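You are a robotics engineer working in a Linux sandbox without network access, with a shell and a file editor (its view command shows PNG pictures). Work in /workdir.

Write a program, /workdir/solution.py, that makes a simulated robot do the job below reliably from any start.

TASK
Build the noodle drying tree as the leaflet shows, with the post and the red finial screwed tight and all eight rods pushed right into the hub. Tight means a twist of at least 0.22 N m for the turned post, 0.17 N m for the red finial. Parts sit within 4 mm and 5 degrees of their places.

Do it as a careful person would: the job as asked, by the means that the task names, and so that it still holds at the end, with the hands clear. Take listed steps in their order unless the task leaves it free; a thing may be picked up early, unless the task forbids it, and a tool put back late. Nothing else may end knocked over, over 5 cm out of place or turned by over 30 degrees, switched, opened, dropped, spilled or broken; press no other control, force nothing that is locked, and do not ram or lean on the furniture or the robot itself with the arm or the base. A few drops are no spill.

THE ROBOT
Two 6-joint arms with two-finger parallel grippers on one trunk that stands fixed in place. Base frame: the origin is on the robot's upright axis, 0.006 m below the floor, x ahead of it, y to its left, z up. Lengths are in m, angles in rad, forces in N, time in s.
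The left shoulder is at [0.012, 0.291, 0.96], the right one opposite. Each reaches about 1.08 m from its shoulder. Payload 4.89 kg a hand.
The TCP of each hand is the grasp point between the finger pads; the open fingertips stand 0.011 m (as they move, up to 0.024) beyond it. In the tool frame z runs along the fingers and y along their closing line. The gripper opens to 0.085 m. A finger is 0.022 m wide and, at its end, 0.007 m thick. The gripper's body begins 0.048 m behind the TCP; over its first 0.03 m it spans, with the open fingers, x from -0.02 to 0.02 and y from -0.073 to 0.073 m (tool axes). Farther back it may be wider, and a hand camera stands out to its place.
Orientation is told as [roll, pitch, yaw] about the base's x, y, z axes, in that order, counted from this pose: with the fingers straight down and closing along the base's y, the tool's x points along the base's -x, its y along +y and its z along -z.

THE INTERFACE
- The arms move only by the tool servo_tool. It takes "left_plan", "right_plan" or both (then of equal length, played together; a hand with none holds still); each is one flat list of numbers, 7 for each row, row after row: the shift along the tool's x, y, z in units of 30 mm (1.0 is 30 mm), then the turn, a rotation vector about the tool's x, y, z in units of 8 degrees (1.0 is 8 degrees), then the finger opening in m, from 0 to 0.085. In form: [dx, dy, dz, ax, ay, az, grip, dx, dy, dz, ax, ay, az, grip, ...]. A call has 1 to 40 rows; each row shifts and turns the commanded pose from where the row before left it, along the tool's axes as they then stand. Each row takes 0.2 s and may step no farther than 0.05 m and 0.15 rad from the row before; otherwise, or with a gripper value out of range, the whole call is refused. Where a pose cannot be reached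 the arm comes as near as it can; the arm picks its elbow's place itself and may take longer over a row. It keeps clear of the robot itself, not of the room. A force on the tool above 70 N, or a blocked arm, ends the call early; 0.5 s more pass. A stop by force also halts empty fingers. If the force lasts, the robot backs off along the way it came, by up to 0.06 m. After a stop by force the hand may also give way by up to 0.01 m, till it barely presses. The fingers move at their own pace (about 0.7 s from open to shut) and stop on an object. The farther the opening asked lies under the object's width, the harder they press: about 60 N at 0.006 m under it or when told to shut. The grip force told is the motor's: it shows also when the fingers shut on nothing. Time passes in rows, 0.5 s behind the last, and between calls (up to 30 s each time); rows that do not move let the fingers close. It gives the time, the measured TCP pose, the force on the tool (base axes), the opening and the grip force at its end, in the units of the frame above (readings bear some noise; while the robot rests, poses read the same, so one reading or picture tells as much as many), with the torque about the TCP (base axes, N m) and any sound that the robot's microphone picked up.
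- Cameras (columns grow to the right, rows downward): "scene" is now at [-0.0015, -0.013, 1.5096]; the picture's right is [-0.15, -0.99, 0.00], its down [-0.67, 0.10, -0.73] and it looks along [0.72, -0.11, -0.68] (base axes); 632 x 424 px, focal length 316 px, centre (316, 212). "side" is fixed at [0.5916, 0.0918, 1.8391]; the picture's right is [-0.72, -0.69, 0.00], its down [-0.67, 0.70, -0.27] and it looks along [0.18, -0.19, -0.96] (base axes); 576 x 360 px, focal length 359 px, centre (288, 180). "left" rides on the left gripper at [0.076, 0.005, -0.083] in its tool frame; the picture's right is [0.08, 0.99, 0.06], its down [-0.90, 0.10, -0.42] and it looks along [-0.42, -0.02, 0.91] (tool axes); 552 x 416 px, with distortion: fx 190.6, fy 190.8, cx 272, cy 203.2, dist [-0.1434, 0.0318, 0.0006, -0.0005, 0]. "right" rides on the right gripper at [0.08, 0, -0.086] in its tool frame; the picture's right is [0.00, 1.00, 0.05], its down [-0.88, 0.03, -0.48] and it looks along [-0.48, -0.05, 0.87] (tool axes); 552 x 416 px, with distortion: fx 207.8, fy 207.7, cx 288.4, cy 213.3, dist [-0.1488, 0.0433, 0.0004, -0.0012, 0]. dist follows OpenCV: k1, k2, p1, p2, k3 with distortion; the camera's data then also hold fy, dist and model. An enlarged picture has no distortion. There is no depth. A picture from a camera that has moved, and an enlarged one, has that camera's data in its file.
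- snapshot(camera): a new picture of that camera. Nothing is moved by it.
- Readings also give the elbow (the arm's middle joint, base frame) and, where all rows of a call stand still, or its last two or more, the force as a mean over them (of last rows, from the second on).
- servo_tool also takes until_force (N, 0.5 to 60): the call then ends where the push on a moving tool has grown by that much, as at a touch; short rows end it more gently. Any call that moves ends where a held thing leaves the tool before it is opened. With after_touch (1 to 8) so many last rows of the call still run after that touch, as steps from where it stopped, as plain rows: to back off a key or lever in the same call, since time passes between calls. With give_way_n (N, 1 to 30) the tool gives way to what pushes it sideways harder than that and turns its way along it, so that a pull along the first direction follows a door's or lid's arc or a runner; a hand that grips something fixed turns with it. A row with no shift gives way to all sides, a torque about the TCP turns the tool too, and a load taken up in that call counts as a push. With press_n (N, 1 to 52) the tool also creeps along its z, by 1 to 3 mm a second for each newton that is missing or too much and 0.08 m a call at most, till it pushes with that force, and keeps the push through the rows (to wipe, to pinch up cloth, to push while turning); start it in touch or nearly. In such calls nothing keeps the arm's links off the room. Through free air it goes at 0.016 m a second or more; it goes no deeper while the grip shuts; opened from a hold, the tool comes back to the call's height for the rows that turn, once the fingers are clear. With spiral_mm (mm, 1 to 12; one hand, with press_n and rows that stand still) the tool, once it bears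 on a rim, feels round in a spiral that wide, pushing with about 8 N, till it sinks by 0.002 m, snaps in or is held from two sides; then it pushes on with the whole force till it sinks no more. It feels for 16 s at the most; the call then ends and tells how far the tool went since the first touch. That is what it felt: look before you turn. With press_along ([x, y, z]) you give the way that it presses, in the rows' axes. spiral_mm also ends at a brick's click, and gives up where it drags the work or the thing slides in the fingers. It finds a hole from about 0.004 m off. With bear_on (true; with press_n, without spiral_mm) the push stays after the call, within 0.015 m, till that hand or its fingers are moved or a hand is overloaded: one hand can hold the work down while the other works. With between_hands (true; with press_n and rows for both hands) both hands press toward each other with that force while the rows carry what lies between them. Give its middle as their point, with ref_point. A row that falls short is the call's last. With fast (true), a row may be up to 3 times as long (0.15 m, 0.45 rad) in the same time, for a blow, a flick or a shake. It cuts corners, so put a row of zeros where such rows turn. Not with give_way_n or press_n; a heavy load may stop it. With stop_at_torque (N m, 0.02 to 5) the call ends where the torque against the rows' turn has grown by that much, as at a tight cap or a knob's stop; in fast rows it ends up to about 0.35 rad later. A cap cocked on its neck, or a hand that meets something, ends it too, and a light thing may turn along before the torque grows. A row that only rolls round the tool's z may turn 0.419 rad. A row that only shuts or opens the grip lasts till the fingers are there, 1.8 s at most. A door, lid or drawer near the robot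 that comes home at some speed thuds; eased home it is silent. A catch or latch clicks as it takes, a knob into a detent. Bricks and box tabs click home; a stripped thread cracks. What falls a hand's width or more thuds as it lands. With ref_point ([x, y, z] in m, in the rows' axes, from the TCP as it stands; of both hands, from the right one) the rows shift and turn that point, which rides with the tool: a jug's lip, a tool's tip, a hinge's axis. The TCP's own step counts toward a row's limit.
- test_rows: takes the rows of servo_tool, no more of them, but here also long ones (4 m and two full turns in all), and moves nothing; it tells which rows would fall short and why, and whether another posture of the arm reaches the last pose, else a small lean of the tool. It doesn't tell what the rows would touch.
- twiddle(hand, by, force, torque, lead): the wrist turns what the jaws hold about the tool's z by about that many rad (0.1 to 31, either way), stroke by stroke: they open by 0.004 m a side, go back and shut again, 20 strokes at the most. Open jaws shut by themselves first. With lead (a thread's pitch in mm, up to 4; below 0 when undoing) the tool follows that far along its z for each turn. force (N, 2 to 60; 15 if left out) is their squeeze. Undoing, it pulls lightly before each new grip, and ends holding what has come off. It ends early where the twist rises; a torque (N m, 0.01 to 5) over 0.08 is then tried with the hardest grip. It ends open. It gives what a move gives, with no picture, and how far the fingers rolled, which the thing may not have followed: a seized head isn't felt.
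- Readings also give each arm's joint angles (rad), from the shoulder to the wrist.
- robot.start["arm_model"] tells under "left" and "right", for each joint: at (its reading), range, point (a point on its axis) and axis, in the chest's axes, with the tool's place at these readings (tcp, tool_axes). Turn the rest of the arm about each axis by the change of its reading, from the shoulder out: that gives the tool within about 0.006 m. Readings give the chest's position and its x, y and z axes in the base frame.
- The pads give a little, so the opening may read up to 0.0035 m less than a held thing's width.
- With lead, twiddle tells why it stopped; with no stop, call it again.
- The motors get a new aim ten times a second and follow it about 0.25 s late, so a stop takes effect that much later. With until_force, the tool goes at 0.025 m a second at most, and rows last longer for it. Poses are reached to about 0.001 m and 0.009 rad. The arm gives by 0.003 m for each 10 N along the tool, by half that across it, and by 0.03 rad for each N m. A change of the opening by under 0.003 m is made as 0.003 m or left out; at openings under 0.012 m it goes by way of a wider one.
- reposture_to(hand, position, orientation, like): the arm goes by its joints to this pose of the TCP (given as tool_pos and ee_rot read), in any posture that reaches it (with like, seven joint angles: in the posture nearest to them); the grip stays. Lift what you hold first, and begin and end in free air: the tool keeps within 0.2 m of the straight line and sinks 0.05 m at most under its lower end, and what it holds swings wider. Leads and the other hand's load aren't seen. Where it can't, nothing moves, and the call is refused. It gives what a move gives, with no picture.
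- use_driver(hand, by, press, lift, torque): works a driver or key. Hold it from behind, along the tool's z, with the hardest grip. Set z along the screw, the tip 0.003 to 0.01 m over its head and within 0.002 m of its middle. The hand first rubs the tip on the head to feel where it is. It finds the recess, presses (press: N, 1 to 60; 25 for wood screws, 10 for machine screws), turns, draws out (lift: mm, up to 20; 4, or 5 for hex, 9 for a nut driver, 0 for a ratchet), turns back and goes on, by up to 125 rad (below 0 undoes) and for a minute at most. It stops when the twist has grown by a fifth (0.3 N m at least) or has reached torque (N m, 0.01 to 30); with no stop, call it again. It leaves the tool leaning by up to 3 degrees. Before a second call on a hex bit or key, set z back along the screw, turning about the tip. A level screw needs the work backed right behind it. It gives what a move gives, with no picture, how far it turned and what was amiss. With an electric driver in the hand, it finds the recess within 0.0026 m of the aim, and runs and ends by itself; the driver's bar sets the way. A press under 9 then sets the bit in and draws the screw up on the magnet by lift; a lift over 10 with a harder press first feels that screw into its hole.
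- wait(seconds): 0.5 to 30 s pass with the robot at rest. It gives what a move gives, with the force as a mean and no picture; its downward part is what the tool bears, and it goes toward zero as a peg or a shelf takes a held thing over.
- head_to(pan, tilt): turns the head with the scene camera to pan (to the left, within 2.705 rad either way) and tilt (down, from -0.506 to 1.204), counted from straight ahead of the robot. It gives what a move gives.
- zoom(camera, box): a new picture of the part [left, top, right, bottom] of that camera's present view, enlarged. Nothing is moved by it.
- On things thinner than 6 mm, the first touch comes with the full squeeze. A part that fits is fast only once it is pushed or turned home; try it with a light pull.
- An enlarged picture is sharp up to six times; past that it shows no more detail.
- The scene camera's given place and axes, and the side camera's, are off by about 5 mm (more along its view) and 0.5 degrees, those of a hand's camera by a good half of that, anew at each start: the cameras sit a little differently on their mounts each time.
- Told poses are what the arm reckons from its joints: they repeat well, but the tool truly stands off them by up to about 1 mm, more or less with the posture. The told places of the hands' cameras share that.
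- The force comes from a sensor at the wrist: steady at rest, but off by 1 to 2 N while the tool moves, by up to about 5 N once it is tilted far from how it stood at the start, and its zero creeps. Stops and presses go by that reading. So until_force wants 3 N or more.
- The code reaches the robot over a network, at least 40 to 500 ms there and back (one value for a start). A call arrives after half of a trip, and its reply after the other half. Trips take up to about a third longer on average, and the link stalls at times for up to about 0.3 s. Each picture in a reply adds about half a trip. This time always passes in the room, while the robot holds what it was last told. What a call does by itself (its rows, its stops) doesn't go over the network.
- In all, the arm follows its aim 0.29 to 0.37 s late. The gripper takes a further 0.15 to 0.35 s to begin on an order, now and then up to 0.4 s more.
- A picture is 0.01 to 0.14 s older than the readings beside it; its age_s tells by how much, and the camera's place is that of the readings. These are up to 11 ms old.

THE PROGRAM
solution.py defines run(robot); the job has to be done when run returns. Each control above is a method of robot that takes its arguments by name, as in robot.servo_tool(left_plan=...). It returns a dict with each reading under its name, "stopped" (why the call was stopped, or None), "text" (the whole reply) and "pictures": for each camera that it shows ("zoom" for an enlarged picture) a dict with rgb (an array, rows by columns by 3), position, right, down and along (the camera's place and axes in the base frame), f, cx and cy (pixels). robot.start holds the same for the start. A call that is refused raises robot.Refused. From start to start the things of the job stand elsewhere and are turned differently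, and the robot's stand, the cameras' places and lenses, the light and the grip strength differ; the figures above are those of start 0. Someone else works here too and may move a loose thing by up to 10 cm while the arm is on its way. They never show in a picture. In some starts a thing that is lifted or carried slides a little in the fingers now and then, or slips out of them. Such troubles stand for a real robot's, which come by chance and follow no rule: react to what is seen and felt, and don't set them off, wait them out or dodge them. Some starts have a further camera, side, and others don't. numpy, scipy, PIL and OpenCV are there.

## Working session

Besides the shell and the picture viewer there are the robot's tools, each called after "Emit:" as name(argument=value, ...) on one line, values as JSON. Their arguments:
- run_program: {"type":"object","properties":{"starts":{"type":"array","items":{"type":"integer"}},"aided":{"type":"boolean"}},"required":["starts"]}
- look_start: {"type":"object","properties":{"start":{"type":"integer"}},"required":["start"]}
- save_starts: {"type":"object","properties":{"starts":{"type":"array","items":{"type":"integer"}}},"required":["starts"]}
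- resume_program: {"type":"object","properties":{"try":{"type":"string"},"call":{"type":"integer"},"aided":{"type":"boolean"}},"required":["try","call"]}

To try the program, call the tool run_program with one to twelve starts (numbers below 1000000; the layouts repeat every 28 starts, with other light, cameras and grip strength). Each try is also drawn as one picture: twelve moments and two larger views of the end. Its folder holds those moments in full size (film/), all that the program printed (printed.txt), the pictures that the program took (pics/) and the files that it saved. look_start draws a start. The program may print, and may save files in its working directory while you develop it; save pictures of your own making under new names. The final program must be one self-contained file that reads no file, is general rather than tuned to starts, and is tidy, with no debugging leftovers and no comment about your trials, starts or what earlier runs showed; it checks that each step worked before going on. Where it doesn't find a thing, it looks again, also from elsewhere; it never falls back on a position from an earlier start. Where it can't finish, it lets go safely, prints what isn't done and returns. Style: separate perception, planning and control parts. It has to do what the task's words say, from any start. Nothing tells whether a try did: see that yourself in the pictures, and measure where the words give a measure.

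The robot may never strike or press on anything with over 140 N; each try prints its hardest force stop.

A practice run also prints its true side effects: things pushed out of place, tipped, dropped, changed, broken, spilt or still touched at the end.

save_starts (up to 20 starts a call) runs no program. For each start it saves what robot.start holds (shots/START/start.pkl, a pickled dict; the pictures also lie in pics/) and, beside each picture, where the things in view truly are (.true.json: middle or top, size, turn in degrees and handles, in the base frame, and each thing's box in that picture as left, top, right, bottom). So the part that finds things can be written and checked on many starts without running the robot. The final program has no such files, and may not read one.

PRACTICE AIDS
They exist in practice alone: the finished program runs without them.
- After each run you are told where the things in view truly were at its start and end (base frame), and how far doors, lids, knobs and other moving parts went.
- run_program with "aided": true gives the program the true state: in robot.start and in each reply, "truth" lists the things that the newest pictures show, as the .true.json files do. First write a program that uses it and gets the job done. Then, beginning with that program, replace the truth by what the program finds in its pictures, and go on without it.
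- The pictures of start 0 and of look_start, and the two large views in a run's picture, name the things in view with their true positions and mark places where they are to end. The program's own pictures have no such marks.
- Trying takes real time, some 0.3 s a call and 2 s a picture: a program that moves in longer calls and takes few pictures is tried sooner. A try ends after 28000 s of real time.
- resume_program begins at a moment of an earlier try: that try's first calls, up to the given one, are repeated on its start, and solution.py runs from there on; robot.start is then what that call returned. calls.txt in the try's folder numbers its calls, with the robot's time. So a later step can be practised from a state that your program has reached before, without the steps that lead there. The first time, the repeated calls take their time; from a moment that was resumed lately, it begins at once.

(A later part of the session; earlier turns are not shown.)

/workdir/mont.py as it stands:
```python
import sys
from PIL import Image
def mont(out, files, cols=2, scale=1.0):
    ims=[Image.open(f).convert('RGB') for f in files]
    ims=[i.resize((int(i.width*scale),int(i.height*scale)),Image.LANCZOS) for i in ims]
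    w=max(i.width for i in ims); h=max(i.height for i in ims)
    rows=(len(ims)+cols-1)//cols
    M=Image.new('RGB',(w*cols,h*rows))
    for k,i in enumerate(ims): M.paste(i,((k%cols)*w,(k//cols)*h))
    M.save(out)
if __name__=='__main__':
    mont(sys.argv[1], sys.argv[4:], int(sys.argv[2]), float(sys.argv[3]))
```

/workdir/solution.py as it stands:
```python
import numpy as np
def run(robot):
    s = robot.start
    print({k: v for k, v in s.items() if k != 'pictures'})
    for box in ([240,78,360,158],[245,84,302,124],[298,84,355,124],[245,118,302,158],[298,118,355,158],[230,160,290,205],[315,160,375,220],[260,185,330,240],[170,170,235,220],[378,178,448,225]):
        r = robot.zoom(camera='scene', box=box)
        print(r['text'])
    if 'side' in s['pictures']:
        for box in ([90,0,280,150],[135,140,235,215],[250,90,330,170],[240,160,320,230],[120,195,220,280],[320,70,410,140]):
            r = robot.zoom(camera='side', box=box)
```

View /workdir/tmp/a.png

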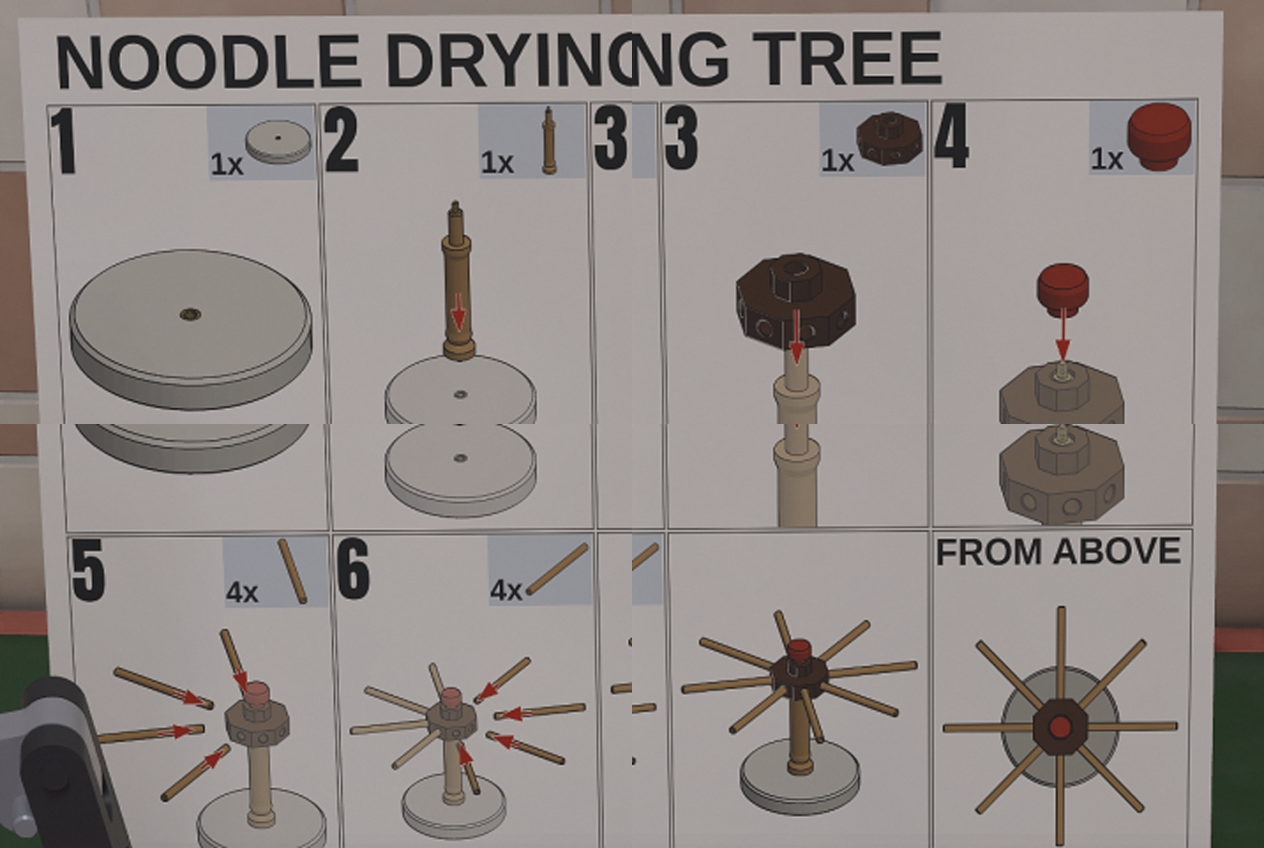

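View /workdir/tmp/b.png

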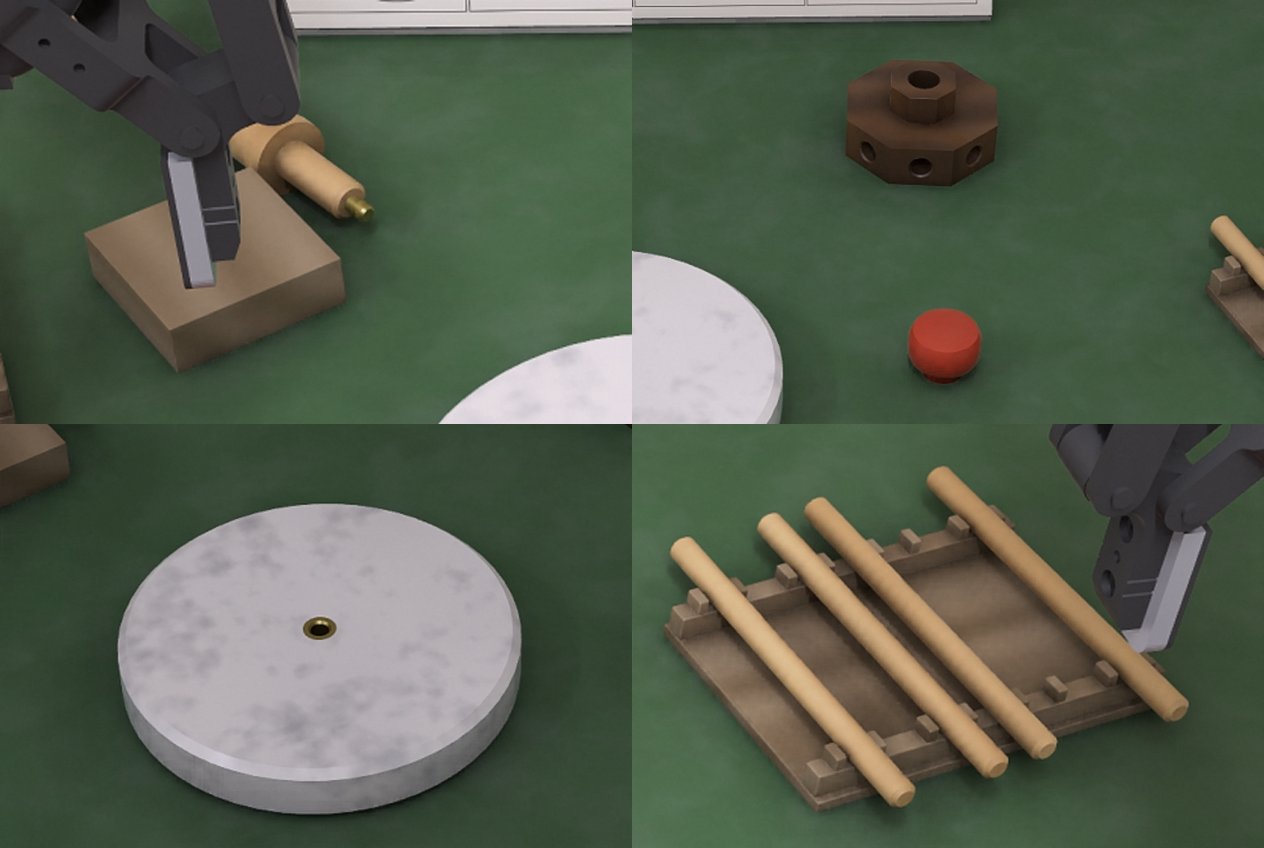

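View /workdir/tmp/c.png

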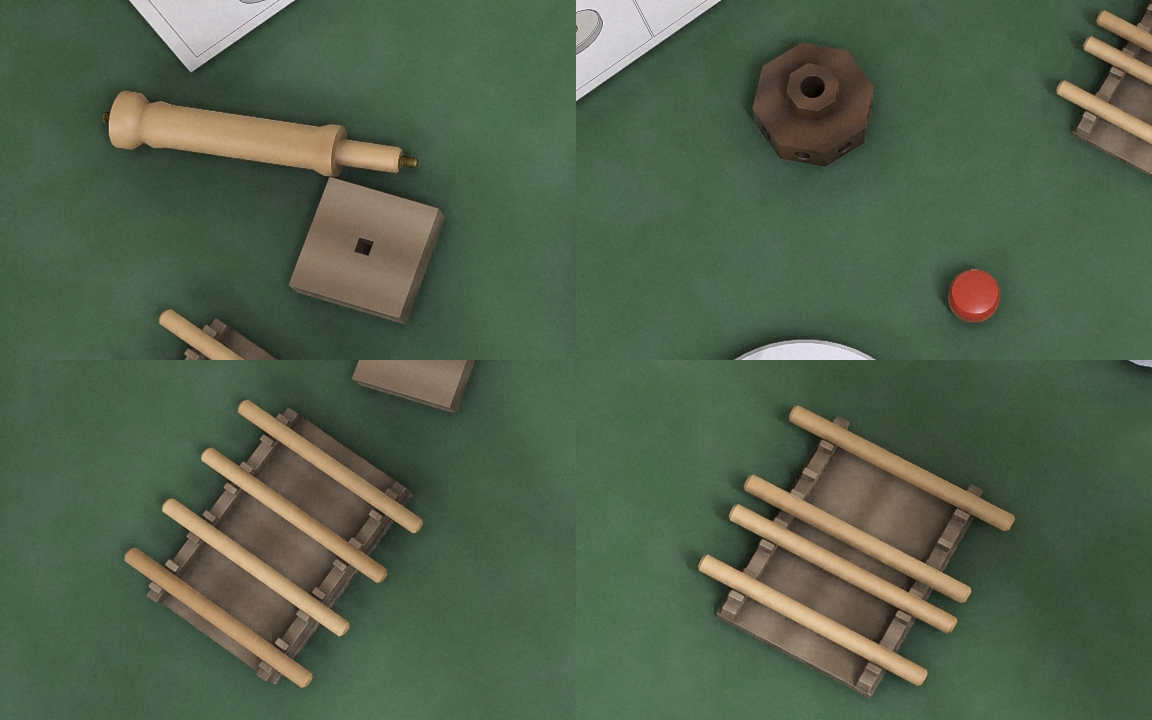

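```bash
cd /workdir; cat > truths.py <<'EOF'
import json,glob,pickle,sys
def truth(s):
    T={}
    for f in glob.glob(f'shots/{s}/pics/*.true.json'):
        for t in json.load(open(f))['things']:
            T[(t['name'],tuple(t['centre']))]=t
    return list(T.values())
if __name__=='__main__':
  for s in map(int,sys.argv[1:]):
    try: st=pickle.load(open(f'shots/{s}/start.pkl','rb'))
    except Exception as e: continue
    print('START',s,list(st['pictures']),st['left_tool_pos'],st['right_tool_pos'],st['head pan, tilt'])
    T=truth(s)
    for t in sorted(T,key=lambda t:(t['name'],t['centre'][1])):
        if t['name']!='drying rod': print('   ',t['name'][:12],t['centre'],t['size'],t['yaw'],t['tilt'],t['foot_top_z'])
    R=[t for t in sorted(T,key=lambda t:t['centre'][1]) if t['name']=='drying rod']
    if R: print('    rods',R[0]['size'],R[0]['centre'][2],[(t['centre'][0],t['centre'][1],int(t['yaw'])) for t in R])
EOF
python3 truths.py 1 2 3 4 5 6 7 8 9 10 11 13 14 15 16 17 18 19; python3 mont.py tmp/a.png 3 1 shots/{1,2,3,4,5,6,7,8,9}/pics/000_scene.png
```

```text
START 1 ['scene', 'right', 'left', 'side'] [0.618, 0.2782, 1.02] [0.5747, -0.2342, 1.0629] [0.031, 0.799]
    eight-sided  [0.916, -0.033, 0.762] [0.086, 0.086, 0.043] 154.0 0 [0.741, 0.784]
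    marble foot [0.706, 0.196, 0.755] [0.185, 0.185, 0.029] 71.0 0 [0.741, 0.77]
    post block [0.899, 0.255, 0.752] [0.078, 0.078, 0.023] 94.0 180 [0.741, 0.764]
    potato mashe [0.95, -0.221, 0.875] [0.044, 0.045, 0.269] -161.0 0 [0.74, 1.009]
    red finial [0.817, 0.015, 0.755] [0.037, 0.037, 0.029] 125.0 0 [0.741, 0.77]
    rod rest [0.745, -0.288, 0.753] [0.166, 0.117, 0.024] -102.0 0 [0.741, 0.765]
    rod rest [0.899, 0.433, 0.753] [0.166, 0.117, 0.024] -59.0 0 [0.741, 0.765]
    turned post [0.967, 0.194, 0.759] [0.039, 0.039, 0.217] 123.0 91 [0.732, 0.786]
    rods [0.012, 0.012, 0.166] 0.764 [(0.732, -0.35, 78), (0.741, -0.308, 78), (0.749, -0.268, 78), (0.758, -0.226, 78), (0.932, 0.378, -59), (0.91, 0.415, 121), (0.889, 0.45, 121), (0.867, 0.487, 121)]
START 2 ['scene', 'right', 'left', 'side'] [0.5436, 0.1372, 1.0612] [0.6004, -0.2963, 1.0486] [-0.016, 0.757]
    chilli sauce [0.632, -0.384, 0.826] [0.048, 0.048, 0.17] 68.0 0 [0.741, 0.911]
    eight-sided  [0.988, -0.148, 0.761] [0.082, 0.082, 0.041] -156.0 0 [0.741, 0.782]
    marble foot [0.757, 0.001, 0.755] [0.177, 0.177, 0.028] 163.0 0 [0.741, 0.769]
    red finial [0.784, -0.178, 0.755] [0.035, 0.035, 0.028] 27.0 0 [0.741, 0.769]
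    rod rest [0.884, -0.389, 0.753] [0.158, 0.112, 0.023] -54.0 0 [0.741, 0.764]
    turned post [1.021, 0.07, 0.758] [0.037, 0.037, 0.207] 64.0 91 [0.738, 0.779]
    rods [0.011, 0.011, 0.158] 0.763 [(0.92, -0.44, 126), (0.895, -0.405, 126), (0.872, -0.373, 126), (0.848, -0.34, 126), (0.849, 0.332, 49), (0.876, 0.363, 49), (0.903, 0.394, 49), (0.93, 0.425, 49)]
START 3 ['scene', 'right', 'left', 'side'] [0.6105, 0.238, 1.0679] [0.5163, -0.2189, 1.0055] [-0.03, 0.764]
    eight-sided  [0.882, -0.15, 0.759] [0.087, 0.087, 0.043] -89.0 0 [0.737, 0.78]
    marble foot [0.828, 0.031, 0.752] [0.188, 0.188, 0.03] -110.0 0 [0.737, 0.767]
    red finial [0.795, -0.179, 0.752] [0.038, 0.038, 0.03] 19.0 0 [0.737, 0.767]
    rod rest [0.73, -0.311, 0.749] [0.168, 0.118, 0.025] -74.0 0 [0.737, 0.762]
    rod rest [0.799, 0.323, 0.749] [0.168, 0.118, 0.025] -61.0 0 [0.737, 0.762]
    turned post [1.038, 0.276, 0.756] [0.039, 0.039, 0.219] 123.0 91 [0.734, 0.777]
    rods [0.012, 0.012, 0.168] 0.761 [(0.748, -0.375, 106), (0.736, -0.333, 106), (0.724, -0.292, 106), (0.712, -0.25, 106), (0.831, 0.265, -61), (0.81, 0.304, 119), (0.789, 0.342, 119), (0.768, 0.38, 119)]
START 4 ['scene', 'right', 'left', 'side'] [0.6462, 0.2998, 0.999] [0.6728, -0.349, 1.0915] [0.028, 0.777]
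    eight-sided  [0.973, -0.061, 0.768] [0.082, 0.082, 0.041] -86.0 0 [0.748, 0.789]
    marble foot [0.723, 0.13, 0.762] [0.178, 0.178, 0.028] 128.0 0 [0.748, 0.776]
    post block [0.891, 0.177, 0.759] [0.075, 0.075, 0.022] -77.0 0 [0.748, 0.77]
    potato mashe [0.636, 0.515, 0.882] [0.044, 0.045, 0.269] -72.0 0 [0.747, 1.016]
    red finial [0.719, -0.071, 0.762] [0.036, 0.036, 0.028] 20.0 0 [0.748, 0.776]
    rod rest [0.818, -0.299, 0.759] [0.159, 0.112, 0.023] -109.0 0 [0.748, 0.771]
    rod rest [0.803, 0.373, 0.759] [0.159, 0.112, 0.023] -71.0 0 [0.748, 0.771]
    turned post [0.96, 0.208, 0.765] [0.037, 0.037, 0.208] -99.0 91 [0.745, 0.785]
    rods [0.011, 0.011, 0.159] 0.77 [(0.798, -0.358, 71), (0.811, -0.319, 71), (0.824, -0.28, 71), (0.838, -0.241, 71), (0.824, 0.313, 109), (0.81, 0.352, 109), (0.796, 0.391, 109), (0.783, 0.43, 109)]
START 5 ['scene', 'right', 'left', 'side'] [0.419, 0.6046, 1.012] [0.5686, -0.288, 1.0947] [-0.04, 0.752]
    eight-sided  [0.956, -0.112, 0.762] [0.082, 0.082, 0.041] 140.0 0 [0.742, 0.783]
    marble foot [0.803, 0.069, 0.756] [0.177, 0.177, 0.028] 174.0 0 [0.742, 0.77]
    red finial [0.837, -0.125, 0.756] [0.035, 0.035, 0.028] -67.0 0 [0.742, 0.77]
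    turned post [1.026, 0.1, 0.759] [0.037, 0.037, 0.207] 46.0 91 [0.739, 0.779]
    rods [0.011, 0.011, 0.158] 0.764 [(0.963, -0.371, 102), (0.954, -0.329, 102), (0.946, -0.291, 102), (0.938, -0.251, -78), (0.924, 0.317, 60), (0.945, 0.355, 60), (0.964, 0.388, 60), (0.985, 0.424, 60)]
START 6 ['scene', 'right', 'left', 'side'] [0.5444, 0.1324, 1.0026] [0.6186, -0.362, 1.038] [-0.052, 0.792]
    eight-sided  [0.903, -0.089, 0.754] [0.087, 0.087, 0.044] -175.0 0 [0.732, 0.776]
    marble foot [0.674, 0.004, 0.747] [0.189, 0.189, 0.03] -158.0 0 [0.732, 0.762]
    post block [0.897, 0.121, 0.744] [0.08, 0.08, 0.024] -47.0 0 [0.733, 0.756]
    red finial [0.719, -0.18, 0.747] [0.038, 0.038, 0.03] -11.0 0 [0.732, 0.762]
    rod rest [0.678, -0.369, 0.745] [0.169, 0.119, 0.025] -68.0 0 [0.732, 0.757]
    rod rest [0.849, 0.296, 0.745] [0.169, 0.119, 0.025] -80.0 0 [0.732, 0.757]
    tonic water  [0.881, -0.342, 0.79] [0.066, 0.066, 0.115] 138.0 0 [0.732, 0.847]
    turned post [0.929, 0.01, 0.751] [0.04, 0.04, 0.221] -126.0 91 [0.727, 0.776]
    rods [0.012, 0.012, 0.169] 0.756 [(0.702, -0.429, 112), (0.686, -0.389, 112), (0.67, -0.35, 112), (0.654, -0.31, 112), (0.861, 0.23, 100), (0.853, 0.275, 100), (0.846, 0.316, 100), (0.838, 0.359, 100)]
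START 7 ['scene', 'right', 'left', 'side'] [0.6136, 0.37, 1.0065] [0.6282, -0.2112, 0.9834] [0.11, 0.778]
    chick peas t [0.545, 0.607, 0.786] [0.076, 0.076, 0.108] 25.0 0 [0.732, 0.84]
    eight-sided  [0.9, -0.022, 0.754] [0.087, 0.087, 0.044] 36.0 0 [0.732, 0.776]
    marble foot [0.735, 0.192, 0.747] [0.188, 0.188, 0.03] -83.0 0 [0.732, 0.762]
    post block [0.864, 0.394, 0.744] [0.079, 0.079, 0.024] -22.0 0 [0.732, 0.756]
    red finial [0.745, 0.062, 0.747] [0.038, 0.038, 0.03] 67.0 0 [0.732, 0.762]
    rod rest [0.734, -0.186, 0.745] [0.168, 0.119, 0.025] -86.0 0 [0.732, 0.757]
    rod rest [0.694, 0.42, 0.745] [0.168, 0.119, 0.025] -126.0 0 [0.732, 0.757]
    turned post [0.91, 0.481, 0.751] [0.04, 0.04, 0.22] 110.0 91 [0.73, 0.772]
    rods [0.012, 0.012, 0.168] 0.756 [(0.739, -0.253, -86), (0.736, -0.209, 94), (0.733, -0.166, 94), (0.731, -0.122, -86), (0.656, 0.368, 54), (0.68, 0.401, 54), (0.707, 0.439, 54), (0.731, 0.472, 54)]
START 8 ['scene', 'right', 'left', 'side'] [0.5991, 0.1927, 1.0766] [0.5185, -0.2135, 1.0381] [0.12, 0.75]
    eight-sided  [1.045, -0.029, 0.758] [0.093, 0.093, 0.046] -123.0 0 [0.735, 0.781]
    marble foot [0.864, 0.052, 0.75] [0.2, 0.2, 0.032] -84.0 0 [0.735, 0.766]
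    red finial [0.961, -0.092, 0.75] [0.04, 0.04, 0.032] 168.0 0 [0.735, 0.766]
    rod rest [0.778, 0.412, 0.748] [0.179, 0.126, 0.026] -128.0 0 [0.735, 0.761]
    turned post [1.071, 0.248, 0.754] [0.042, 0.042, 0.234] -92.0 91 [0.732, 0.777]
    rods [0.013, 0.013, 0.179] 0.76 [(0.897, -0.366, 74), (0.911, -0.319, 74), (0.923, -0.277, 74), (0.936, -0.232, 74), (0.737, 0.358, 52), (0.763, 0.393, 52), (0.792, 0.429, 52), (0.82, 0.466, 52)]
START 9 ['scene', 'right', 'left', 'side'] [0.5839, 0.2118, 1.1039] [0.6726, -0.3222, 1.0548] [0.051, 0.78]
    eight-sided  [0.884, -0.1, 0.77] [0.093, 0.093, 0.046] 15.0 0 [0.747, 0.793]
    marble foot [0.698, 0.028, 0.763] [0.2, 0.2, 0.032] -74.0 0 [0.747, 0.778]
    red finial [0.765, -0.138, 0.763] [0.04, 0.04, 0.032] 95.0 0 [0.747, 0.778]
    rod rest [0.828, -0.277, 0.76] [0.179, 0.126, 0.026] -117.0 0 [0.747, 0.773]
    rod rest [0.749, 0.417, 0.76] [0.179, 0.126, 0.026] -96.0 0 [0.747, 0.773]
    turned post [0.947, 0.218, 0.767] [0.042, 0.042, 0.234] -86.0 91 [0.744, 0.789]
    rods [0.013, 0.013, 0.179] 0.772 [(0.797, -0.34, 63), (0.818, -0.299, 63), (0.838, -0.257, 63), (0.859, -0.216, 63), (0.741, 0.346, 84), (0.746, 0.392, 84), (0.751, 0.438, 84), (0.756, 0.484, 84)]
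START 10 ['scene', 'right', 'left', 'side'] [0.5256, 0.1947, 1.0481] [0.5326, -0.1746, 0.9859] [0.063, 0.773]
    eight-sided  [0.906, -0.092, 0.757] [0.085, 0.085, 0.043] -5.0 0 [0.735, 0.778]
    marble foot [0.738, 0.078, 0.75] [0.184, 0.184, 0.029] -173.0 0 [0.735, 0.764]
    red finial [0.782, -0.126, 0.75] [0.037, 0.037, 0.029] 8.0 0 [0.735, 0.764]
    rod rest [0.783, -0.294, 0.747] [0.165, 0.116, 0.024] -96.0 0 [0.735, 0.76]
    turned post [0.985, 0.056, 0.754] [0.039, 0.039, 0.216] 14.0 91 [0.733, 0.774]
    rods [0.012, 0.012, 0.165] 0.758 [(0.788, -0.341, 84), (0.781, -0.315, 84), (0.785, -0.274, 84), (0.79, -0.23, 84), (0.839, 0.291, 49), (0.869, 0.325, 49), (0.897, 0.357, 49), (0.924, 0.387, 49)]
START 11 ['scene', 'right', 'left', 'side'] [0.5584, 0.0516, 1.0197] [0.4945, -0.4965, 1.0485] [-0.264, 0.698]
    eight-sided  [0.945, -0.395, 0.769] [0.089, 0.089, 0.044] -59.0 0 [0.746, 0.791]
    marble foot [0.914, -0.233, 0.761] [0.192, 0.192, 0.03] -115.0 0 [0.746, 0.777]
    red finial [0.736, -0.24, 0.761] [0.038, 0.038, 0.03] -90.0 0 [0.746, 0.777]
    rod rest [0.743, -0.583, 0.759] [0.172, 0.121, 0.025] -115.0 0 [0.746, 0.772]
    rod rest [0.904, 0.141, 0.759] [0.172, 0.121, 0.025] -106.0 0 [0.746, 0.772]
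    tonic water  [0.599, -0.432, 0.804] [0.066, 0.066, 0.115] -39.0 0 [0.746, 0.861]
    turned post [1.05, -0.082, 0.765] [0.04, 0.04, 0.225] 80.0 91 [0.743, 0.787]
    rods [0.012, 0.012, 0.172] 0.77 [(0.715, -0.645, -115), (0.733, -0.605, 65), (0.752, -0.564, 65), (0.77, -0.524, 65), (0.885, 0.076, 74), (0.898, 0.121, 74), (0.91, 0.161, 74), (0.922, 0.204, 74)]
START 13 ['scene', 'right', 'left', 'side'] [0.5414, 0.5015, 1.0597] [0.5578, -0.053, 1.045] [0.365, 0.789]
    bottle gift  [0.866, -0.259, 0.878] [0.098, 0.1, 0.262] 149.0 0 [0.747, 1.009]
    eight-sided  [0.947, 0.043, 0.77] [0.091, 0.091, 0.045] -151.0 0 [0.747, 0.792]
    marble foot [0.859, 0.288, 0.762] [0.196, 0.196, 0.031] 114.0 0 [0.747, 0.778]
    red finial [0.819, 0.134, 0.762] [0.039, 0.039, 0.031] -43.0 0 [0.747, 0.778]
    rod rest [0.731, -0.037, 0.76] [0.176, 0.124, 0.026] -87.0 0 [0.747, 0.773]
    rod rest [0.727, 0.646, 0.76] [0.176, 0.124, 0.026] -112.0 0 [0.747, 0.773]
    table salt b [0.654, 0.171, 0.807] [0.08, 0.05, 0.12] 41.0 0 [0.747, 0.867]
    turned post [0.886, 0.434, 0.766] [0.041, 0.041, 0.23] -152.0 91 [0.744, 0.789]
    rods [0.012, 0.012, 0.176] 0.772 [(0.735, -0.106, -87), (0.732, -0.058, 93), (0.73, -0.015, 93), (0.728, 0.03, 93), (0.702, 0.584, 68), (0.718, 0.624, 68), (0.736, 0.666, 68), (0.753, 0.708, 68)]
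START 14 ['scene', 'right', 'left', 'side'] [0.5325, 0.1743, 1.0278] [0.4918, -0.2693, 1.1022] [-0.016, 0.798]
START 15 ['scene', 'right', 'left', 'side'] [0.6247, 0.4674, 1.0413] [0.6612, -0.2092, 0.9964] [0.124, 0.799]
    eight-sided  [0.914, 0.032, 0.758] [0.091, 0.091, 0.045] -160.0 0 [0.736, 0.781]
    marble foot [0.802, 0.225, 0.751] [0.196, 0.196, 0.031] -59.0 0 [0.736, 0.766]
    plum tomatoe [0.849, 0.559, 0.789] [0.076, 0.076, 0.108] -93.0 0 [0.735, 0.843]
    post block [0.868, 0.42, 0.748] [0.082, 0.082, 0.025] -75.0 0 [0.735, 0.76]
    red finial [0.806, 0.028, 0.751] [0.039, 0.039, 0.031] -44.0 0 [0.735, 0.766]
    rod rest [0.879, -0.155, 0.748] [0.175, 0.124, 0.026] -98.0 0 [0.735, 0.761]
    rod rest [0.662, 0.477, 0.748] [0.175, 0.124, 0.026] -83.0 0 [0.735, 0.761]
    turned post [0.968, 0.402, 0.755] [0.041, 0.041, 0.229] 107.0 91 [0.733, 0.777]
    rods [0.012, 0.012, 0.175] 0.76 [(0.87, -0.224, 82), (0.876, -0.179, 82), (0.882, -0.134, 82), (0.889, -0.089, 82), (0.671, 0.408, 97), (0.665, 0.453, 97), (0.659, 0.498, 97), (0.646, 0.562, 97)]
START 16 ['scene', 'right', 'left', 'side'] [0.5989, 0.3578, 1.0812] [0.5939, -0.143, 1.0538] [0.255, 0.782]
    eight-sided  [0.925, -0.012, 0.769] [0.091, 0.091, 0.046] -100.0 0 [0.747, 0.792]
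    long life mi [0.938, 0.487, 0.831] [0.09, 0.06, 0.17] 156.0 0 [0.746, 0.916]
    marble foot [0.774, 0.184, 0.762] [0.197, 0.197, 0.031] -60.0 0 [0.746, 0.778]
    post block [0.763, 0.394, 0.759] [0.083, 0.083, 0.025] -22.0 0 [0.747, 0.771]
    red finial [0.786, -0.03, 0.762] [0.039, 0.039, 0.031] -101.0 0 [0.746, 0.778]
    rod rest [0.806, -0.183, 0.759] [0.177, 0.125, 0.026] -91.0 0 [0.746, 0.772]
    rod rest [0.663, 0.569, 0.759] [0.177, 0.125, 0.026] -91.0 0 [0.746, 0.772]
    turned post [0.711, 0.337, 0.765] [0.042, 0.042, 0.231] 78.0 91 [0.738, 0.792]
    rods [0.012, 0.012, 0.177] 0.771 [(0.805, -0.253, 89), (0.805, -0.207, 89), (0.806, -0.161, 89), (0.803, -0.135, 88), (0.655, 0.5, 89), (0.663, 0.545, 89), (0.663, 0.591, 89), (0.664, 0.636, 89)]
START 17 ['scene', 'right', 'left', 'side'] [0.6285, 0.3803, 0.9929] [0.6267, -0.0911, 1.0076] [0.227, 0.813]
    eight-sided  [0.95, 0.092, 0.761] [0.09, 0.09, 0.045] 63.0 0 [0.739, 0.784]
    marble foot [0.76, 0.262, 0.754] [0.194, 0.194, 0.031] 16.0 0 [0.739, 0.77]
    post block [0.933, 0.37, 0.751] [0.082, 0.082, 0.025] -89.0 0 [0.739, 0.764]
    potato mashe [0.951, 0.53, 0.873] [0.044, 0.045, 0.269] -164.0 0 [0.738, 1.008]
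    red finial [0.788, 0.11, 0.754] [0.039, 0.039, 0.031] -74.0 0 [0.739, 0.77]
    rod rest [0.73, -0.178, 0.752] [0.174, 0.123, 0.026] -89.0 0 [0.739, 0.765]
    rod rest [0.778, 0.557, 0.752] [0.174, 0.123, 0.026] -89.0 0 [0.739, 0.765]
    turned post [0.938, 0.271, 0.758] [0.041, 0.041, 0.227] 39.0 91 [0.736, 0.78]
    rods [0.012, 0.012, 0.174] 0.763 [(0.731, -0.247, 91), (0.731, -0.202, 91), (0.73, -0.157, 91), (0.714, -0.13, 91), (0.779, 0.488, 91), (0.779, 0.533, 91), (0.778, 0.578, 91), (0.777, 0.623, 91)]
START 18 ['scene', 'right', 'left', 'side'] [0.6954, 0.3498, 1.0202] [0.6238, -0.1974, 1.056] [0.143, 0.757]
    caster sugar [0.848, -0.461, 0.826] [0.105, 0.075, 0.17] 1.0 0 [0.741, 0.911]
    eight-sided  [0.89, -0.052, 0.764] [0.09, 0.09, 0.045] -85.0 0 [0.741, 0.786]
    marble foot [0.751, 0.187, 0.756] [0.194, 0.194, 0.031] -160.0 0 [0.741, 0.772]
    post block [0.927, 0.256, 0.753] [0.082, 0.082, 0.025] -92.0 0 [0.741, 0.766]
    red finial [0.685, -0.045, 0.756] [0.039, 0.039, 0.031] -140.0 0 [0.741, 0.772]
    rod rest [0.759, -0.221, 0.754] [0.174, 0.123, 0.026] -77.0 0 [0.741, 0.767]
    rod rest [0.825, 0.466, 0.754] [0.174, 0.123, 0.026] -91.0 0 [0.741, 0.767]
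    turned post [0.995, 0.293, 0.76] [0.041, 0.041, 0.227] 90.0 91 [0.738, 0.782]
    rods [0.012, 0.012, 0.174] 0.765 [(0.774, -0.286, 103), (0.764, -0.244, 103), (0.754, -0.198, 103), (0.744, -0.154, -77), (0.824, 0.397, 89), (0.825, 0.444, 89), (0.825, 0.487, 89), (0.826, 0.534, 89)]
START 19 ['scene', 'right', 'left', 'side'] [0.5997, 0.2858, 1.0455] [0.5369, -0.1606, 1.0931] [0.15, 0.759]
    eight-sided  [0.96, -0.063, 0.759] [0.094, 0.094, 0.047] -33.0 0 [0.736, 0.783]
    marble foot [0.818, 0.103, 0.752] [0.204, 0.204, 0.032] -4.0 0 [0.735, 0.768]
    red finial [0.795, -0.117, 0.752] [0.041, 0.041, 0.032] 119.0 0 [0.735, 0.768]
    rod rest [0.779, 0.404, 0.749] [0.182, 0.129, 0.027] -109.0 0 [0.735, 0.762]
    turned post [0.978, 0.17, 0.756] [0.043, 0.043, 0.238] -111.0 91 [0.733, 0.779]
    rods [0.013, 0.013, 0.182] 0.761 [(0.856, -0.318, 115), (0.836, -0.275, 115), (0.817, -0.232, 115), (0.797, -0.189, 115), (0.756, 0.336, 71), (0.771, 0.381, 71), (0.787, 0.425, 71), (0.802, 0.47, 71)]
```

View /workdir/tmp/a.png

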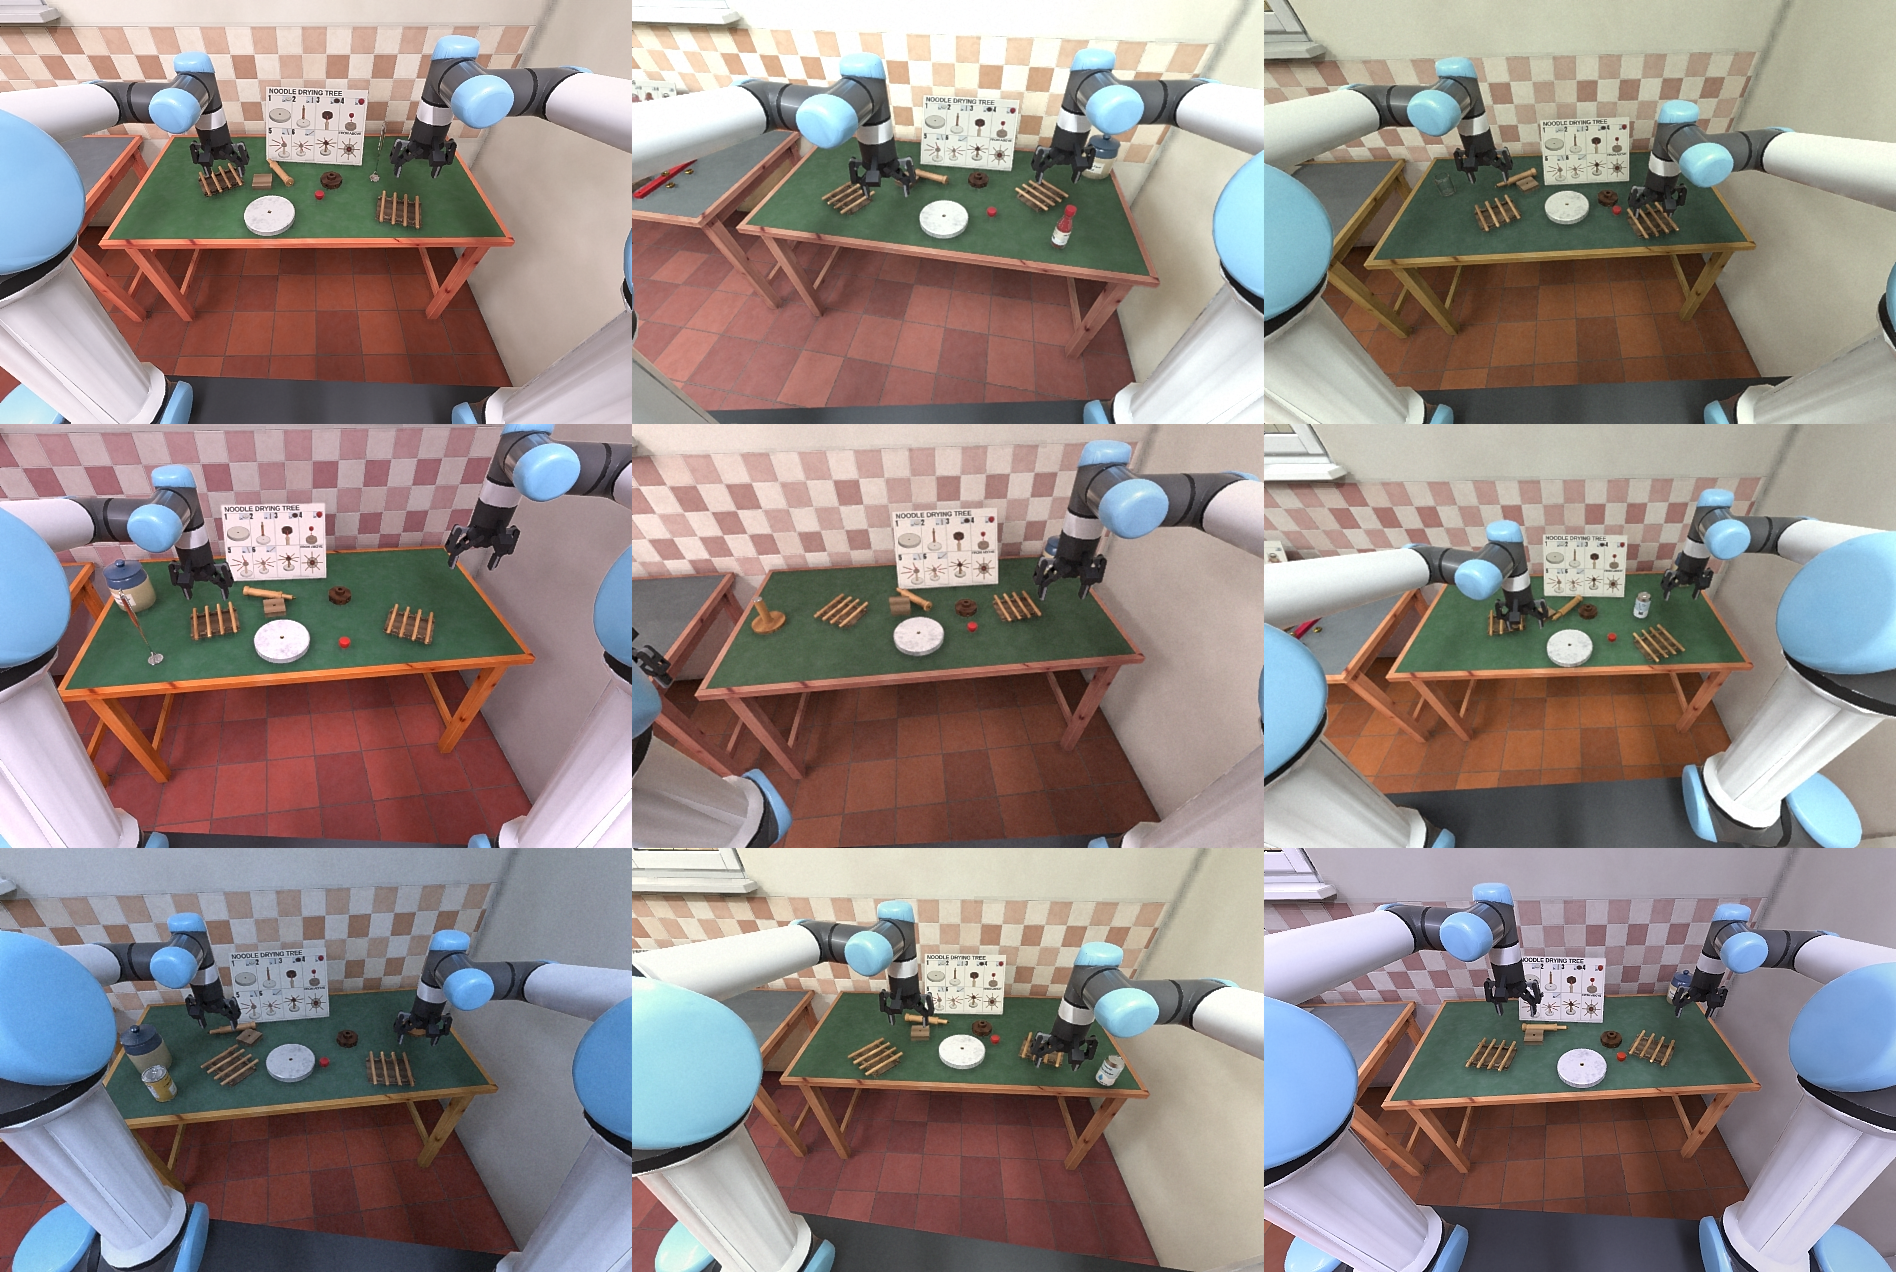

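```bash
cd /workdir; mkdir -p dev; cat > dev/lib0.py <<'EOF'
import numpy as np, time
from scipy.spatial.transform import Rotation as Rot
DOWN = np.diag([-1.0, 1.0, -1.0])
UP = np.array([0, 0, 1.0])
def unit(v):
    v = np.asarray(v, float); return v / np.linalg.norm(v, axis=-1, keepdims=True)
def rotv(v): return Rot.from_rotvec(v).as_matrix()
def frame(z, x):
    z = unit(z); x = unit(np.asarray(x, float) - np.dot(x, z) * z)
    return np.column_stack([x, np.cross(z, x), z])
def hd(a): return np.array([np.cos(a), np.sin(a), 0])
class Bot:
    def __init__(s, robot):
        s.r = robot; s.last = robot.start
        s.grip = {h: (min(0.085,s.last[h + '_opening']) if s.last[h+'_finger_force']<5 else 0.0) for h in ('left', 'right')}
    def pose(s, h):
        return np.array(s.last[h + '_tool_pos']), Rot.from_euler('xyz', s.last[h + '_ee_rot']).as_matrix() @ DOWN
    def call(s, name, show=False, **k):
        t=time.time()
        r = getattr(s.r, name)(**k)
        if 'left_tool_pos' in r: s.last = r
        if show: print('>>', name, {a:b for a,b in k.items() if 'plan' not in a}, round(time.time()-t,2), list(r.get('pictures',{})), '\n   ', s.brief(r, show))
        return r
    def brief(s, r, h):
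        L=[l for l in r['text'].split('\n') if not any(w in l for w in ('joint angles','elbow:','chest','head pan'))]
        if h in('left','right'):
            o='right' if h=='left' else 'left'
            L=[l.replace(h+'_','') for l in L if not l.startswith(o+'_')]
        return ' | '.join(L)
    def rows(s, h, p, R, step=0.03, turn=0.12, grip=None):
        p0, R0 = s.pose(h)
        if grip is not None: s.grip[h] = grip
        rv = Rot.from_matrix(R0.T @ R).as_rotvec()
        n = max(1, int(np.ceil(max(np.linalg.norm(p - p0) / step, np.linalg.norm(rv) / turn))))
        out = []
        for i in range(n):
            Ri = R0 @ rotv(rv * i / n)
            out.append(list(Ri.T @ (p - p0) / n / 0.03) + list(rv / n / np.radians(8)) + [s.grip[h]])
        return out
    def move(s, h, p, R=None, step=0.03, turn=0.12, grip=None, show=False, **k):
        if R is None: R = s.pose(h)[1]
        rows = s.rows(h, np.asarray(p, float), R, step, turn, grip)
        for i in range(0, len(rows), 40):
            r = s.call('servo_tool', show=show and h, **{h + '_plan': [float(x) for row in rows[i:i + 40] for x in row]}, **k)
            if r['stopped']: print('STOPPED', r['stopped']); break
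        return r
    def still(s, h, n=1, grip=None, show=False, **k):
        if grip is not None: s.grip[h] = grip
        return s.call('servo_tool', show=show and h, **{h + '_plan': [0, 0, 0, 0, 0, 0, s.grip[h]] * n}, **k)
    def truth(s, cam='side'):
        r = s.r.snapshot(camera=cam); s.pic=r['pictures'][cam]
        return r['truth']
    def zoom_at(s, cam, P, half, pic=None):
        pic = pic or s.r.snapshot(camera=cam)['pictures'][cam]
        d = np.asarray(P) - pic['position']; z = d @ pic['along']
        x, y = d @ pic['right'] / z, d @ pic['down'] / z
        k = 1
        if 'dist' in pic:
            r2 = x*x+y*y; k = 1 + pic['dist'][0]*r2 + pic['dist'][1]*r2*r2
        u, v = pic['cx'] + pic['f']*x*k, pic['cy'] + pic['f']*y*k
        H, W = pic['rgb'].shape[:2]
        hh = pic['f']*half/z; hw = hh*W/H
        return s.r.zoom(camera=cam, box=[int(max(0,u-hw)), int(max(0,v-hh)), int(min(W,u+hw)), int(min(H,v+hh))])
def find(T, n): return [t for t in T if n in t['name']]
EOF
cat > dev/e1.py <<'EOF'
def run(robot):
    b = Bot(robot); T = robot.start['truth']
    foot = np.array(find(T,'foot')[0]['centre']); post=find(T,'turned')[0]; hub=np.array(find(T,'hub')[0]['centre']); fin=np.array(find(T,'finial')[0]['centre'])
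    print(post)
    r=b.move('left', foot+[0,0,0.12], DOWN, show=True)
    print({k:v for k,v in r.items() if k not in('pictures','text','truth')})
    t=time.time(); r=robot.snapshot(camera='left'); print('snap',time.time()-t,{k:v for k,v in r.items() if k not in('pictures','truth')}, {k:v for k,v in r['pictures']['left'].items() if k!='rgb'})
    t=time.time(); r=b.zoom_at('left', foot+[0,0,.015], 0.03, r['pictures']['left']); print('zoom',time.time()-t,{k:v for k,v in r.items() if k not in('pictures','truth')}, {k:v for k,v in r['pictures']['zoom'].items() if k!='rgb'})
    pc=np.array(post['centre'])
    b.move('left', pc+[0.0,0,0.12], DOWN, show=True)
    b.zoom_at('left', pc, 0.13)
    b.move('right', fin+[-0.02,0,0.08], frame([0.5,0,-1],[-1,0,0]), show=True)
    b.zoom_at('right', fin, 0.04)
    b.move('right', hub+[-0.08,-0.05,0.06], frame([1,0.5,-1],[0,0,1]), show=True)
    b.zoom_at('right', hub, 0.06)
    b.still('right', grip=0.012, show=True)
    robot.snapshot(camera='right')
    b.move('right', [0.6,-0.2,1.0], frame([0.0,1,-1],[0,0,1]), show=True)
    b.move('left', [0.6,0.2,1.0], DOWN, show=True)
    b.zoom_at('scene', [0.6,-0.25,1.05], 0.12)
    b.zoom_at('scene', [0.6,0.2,1.05], 0.12)
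    r=b.call('head_to', pan=0.3, tilt=0.6, show=True)
    r=robot.snapshot(camera='scene');print({k:v for k,v in r['pictures']['scene'].items() if k!='rgb'})
EOF
cat dev/lib0.py dev/e1.py > solution.py
```

```text
(no output)
```

Emit:
run_program(starts=[16], aided=true)

```text
start 16: the program ran to its end; ended at 22 s after 22 calls; force stops 0; side effects: none; picture: runs/003_start16/film.png
truly, at the start (base frame, m): marble foot middle [0.774, 0.184, 0.762], turned -60.0 degrees; eight-sided hub middle [0.925, -0.012, 0.769], turned -100.0 degrees; drying rod middle [0.664, 0.636, 0.771], turned 89.0 degrees; drying rod middle [0.663, 0.591, 0.771], turned 89.0 degrees; drying rod middle [0.663, 0.545, 0.771], turned 89.0 degrees; drying rod middle [0.655, 0.5, 0.771], turned 89.0 degrees; drying rod middle [0.803, -0.135, 0.771], turned 88.0 degrees; drying rod middle [0.806, -0.161, 0.771], turned 89.0 degrees; drying rod middle [0.805, -0.207, 0.771], turned 89.0 degrees; drying rod middle [0.805, -0.253, 0.771], turned 89.0 degrees; turned post middle [0.711, 0.337, 0.765], turned 78.0 degrees; red finial middle [0.786, -0.03, 0.762], turned -101.0 degrees; post block middle [0.763, 0.394, 0.759], turned -22.0 degrees; rod rest middle [0.806, -0.183, 0.759], turned -91.0 degrees; rod rest middle [0.663, 0.569, 0.759], turned -91.0 degrees; long life milk carton middle [0.938, 0.487, 0.831], turned 156.0 degrees
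truly, at the end (base frame, m): marble foot middle [0.774, 0.184, 0.762], turned -60.0 degrees; eight-sided hub middle [0.925, -0.012, 0.769], turned -100.0 degrees; drying rod middle [0.664, 0.636, 0.771], turned 89.0 degrees; drying rod middle [0.663, 0.591, 0.771], turned 89.0 degrees; drying rod middle [0.663, 0.545, 0.771], turned 89.0 degrees; drying rod middle [0.655, 0.5, 0.771], turned 89.0 degrees; drying rod middle [0.803, -0.135, 0.771], turned 88.0 degrees; drying rod middle [0.806, -0.161, 0.771], turned 89.0 degrees; drying rod middle [0.805, -0.207, 0.771], turned 89.0 degrees; drying rod middle [0.805, -0.253, 0.771], turned 89.0 degrees; turned post middle [0.711, 0.337, 0.765], turned 78.0 degrees; red finial middle [0.786, -0.03, 0.762], turned -101.0 degrees; rod rest middle [0.806, -0.183, 0.759], turned -91.0 degrees; post block middle [0.763, 0.394, 0.759], turned -22.0 degrees; rod rest middle [0.663, 0.569, 0.759], turned -91.0 degrees
.1006,  0.399 ]), 'along': array([ 0.4011,  0.0012, -0.916 ]), 'f': 1359.7, 'cx': 283.5, 'cy': 238.9, 'age_s': 0.118}
>> servo_tool {} 0.74 [] 
    clock: 5.0 | tool_pos: [0.7115, 0.3381, 0.8862] | ee_rot: [-0.002, -0.004, 0.002] | ft_force: [0.6, -0.7, -0.5] | moment: [0.11, 0.09, 0.01] | opening: 0.0851 | finger_force: 0.1 | left joints allow a turn about the tool's z of: [2.967, -3.142]
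>> servo_tool {} 1.24 [] 
    clock: 7.8 | tool_pos: [0.7664, -0.0306, 0.842] | ee_rot: [0.0, -0.463, -0.005] | ft_force: [-0.1, -1.4, 0.9] | moment: [0.18, 0.05, 0.04] | opening: 0.0851 | finger_force: 0.1 | right joints allow a turn about the tool's z of: [2.618, -3.316]
>> servo_tool {} 2.12 [] 
    clock: 13.4 | tool_pos: [0.8448, -0.0613, 0.8291] | ee_rot: [0.0, 0.846, -2.67] | ft_force: [-1.9, -2.3, 1.0] | moment: [0.12, -0.08, 0.05] | opening: 0.0851 | finger_force: 0.1 | right joints allow a turn about the tool's z of: [0.0, -5.934]
>> servo_tool {} 0.64 [] 
    clock: 15.3 | tool_pos: [0.8448, -0.0612, 0.829] | ee_rot: [0.002, 0.846, -2.668] | ft_force: [-1.8, -2.1, 1.1] | mean force: [-1.92, -2.24, 1.06] | moment: [0.1, -0.06, 0.03] | opening: 0.012 | finger_force: 0.0 | right joints allow a turn about the tool's z of: [0.0, -5.934]
>> servo_tool {} 1.16 [] 
    clock: 18.4 | tool_pos: [0.5999, -0.1992, 1.0011] | ee_rot: [0.0, 0.785, -1.578] | ft_force: [-1.7, -1.7, -1.3] | moment: [0.25, -0.17, -0.16] | opening: 0.012 | finger_force: 0.0 | right joints allow a turn about the tool's z of: [1.571, -4.363]
>> servo_tool {} 0.89 [] 
    clock: 20.6 | tool_pos: [0.5985, 0.2006, 1.0] | ee_rot: [0.002, 0.0, -0.007] | ft_force: [0.7, -0.7, -0.8] | moment: [0.1, 0.1, 0.0] | opening: 0.0851 | finger_force: 0.1 | left joints allow a turn about the tool's z of: [3.142, -2.793]
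>> head_to {'pan': 0.3, 'tilt': 0.6} 0.47 [] 
    clock: 22.1 | left_tool_pos: [0.5987, 0.2008, 0.9999] | left_ee_rot: [0.0, 0.002, -0.007] | left_ft_force: [0.8, -0.7, -0.7] | left_moment: [0.11, 0.12, 0.01] | left_opening: 0.0851 | left_finger_force: 0.1 | right_tool_pos: [0.5998, -0.199, 1.0009] | right_ee_rot: [-0.005, 0.783, -1.578] | right_ft_force: [-1.4, -2.2, -1.1] | right_moment: [0.27, -0.16, -0.15] | right_opening: 0.012 | right_finger_force: 1.1
{'position': array([1.2000e-03, 2.6900e-02, 1.5227e+00]), 'right': array([ 0.2946, -0.9556,  0.    ]), 'down': array([-0.5409, -0.1668, -0.8244]), 'along': array([ 0.7878,  0.2429, -0.566 ]), 'f': 320.5, 'cx': 316.0, 'cy': 212.0, 'age_s': 0.11}
```

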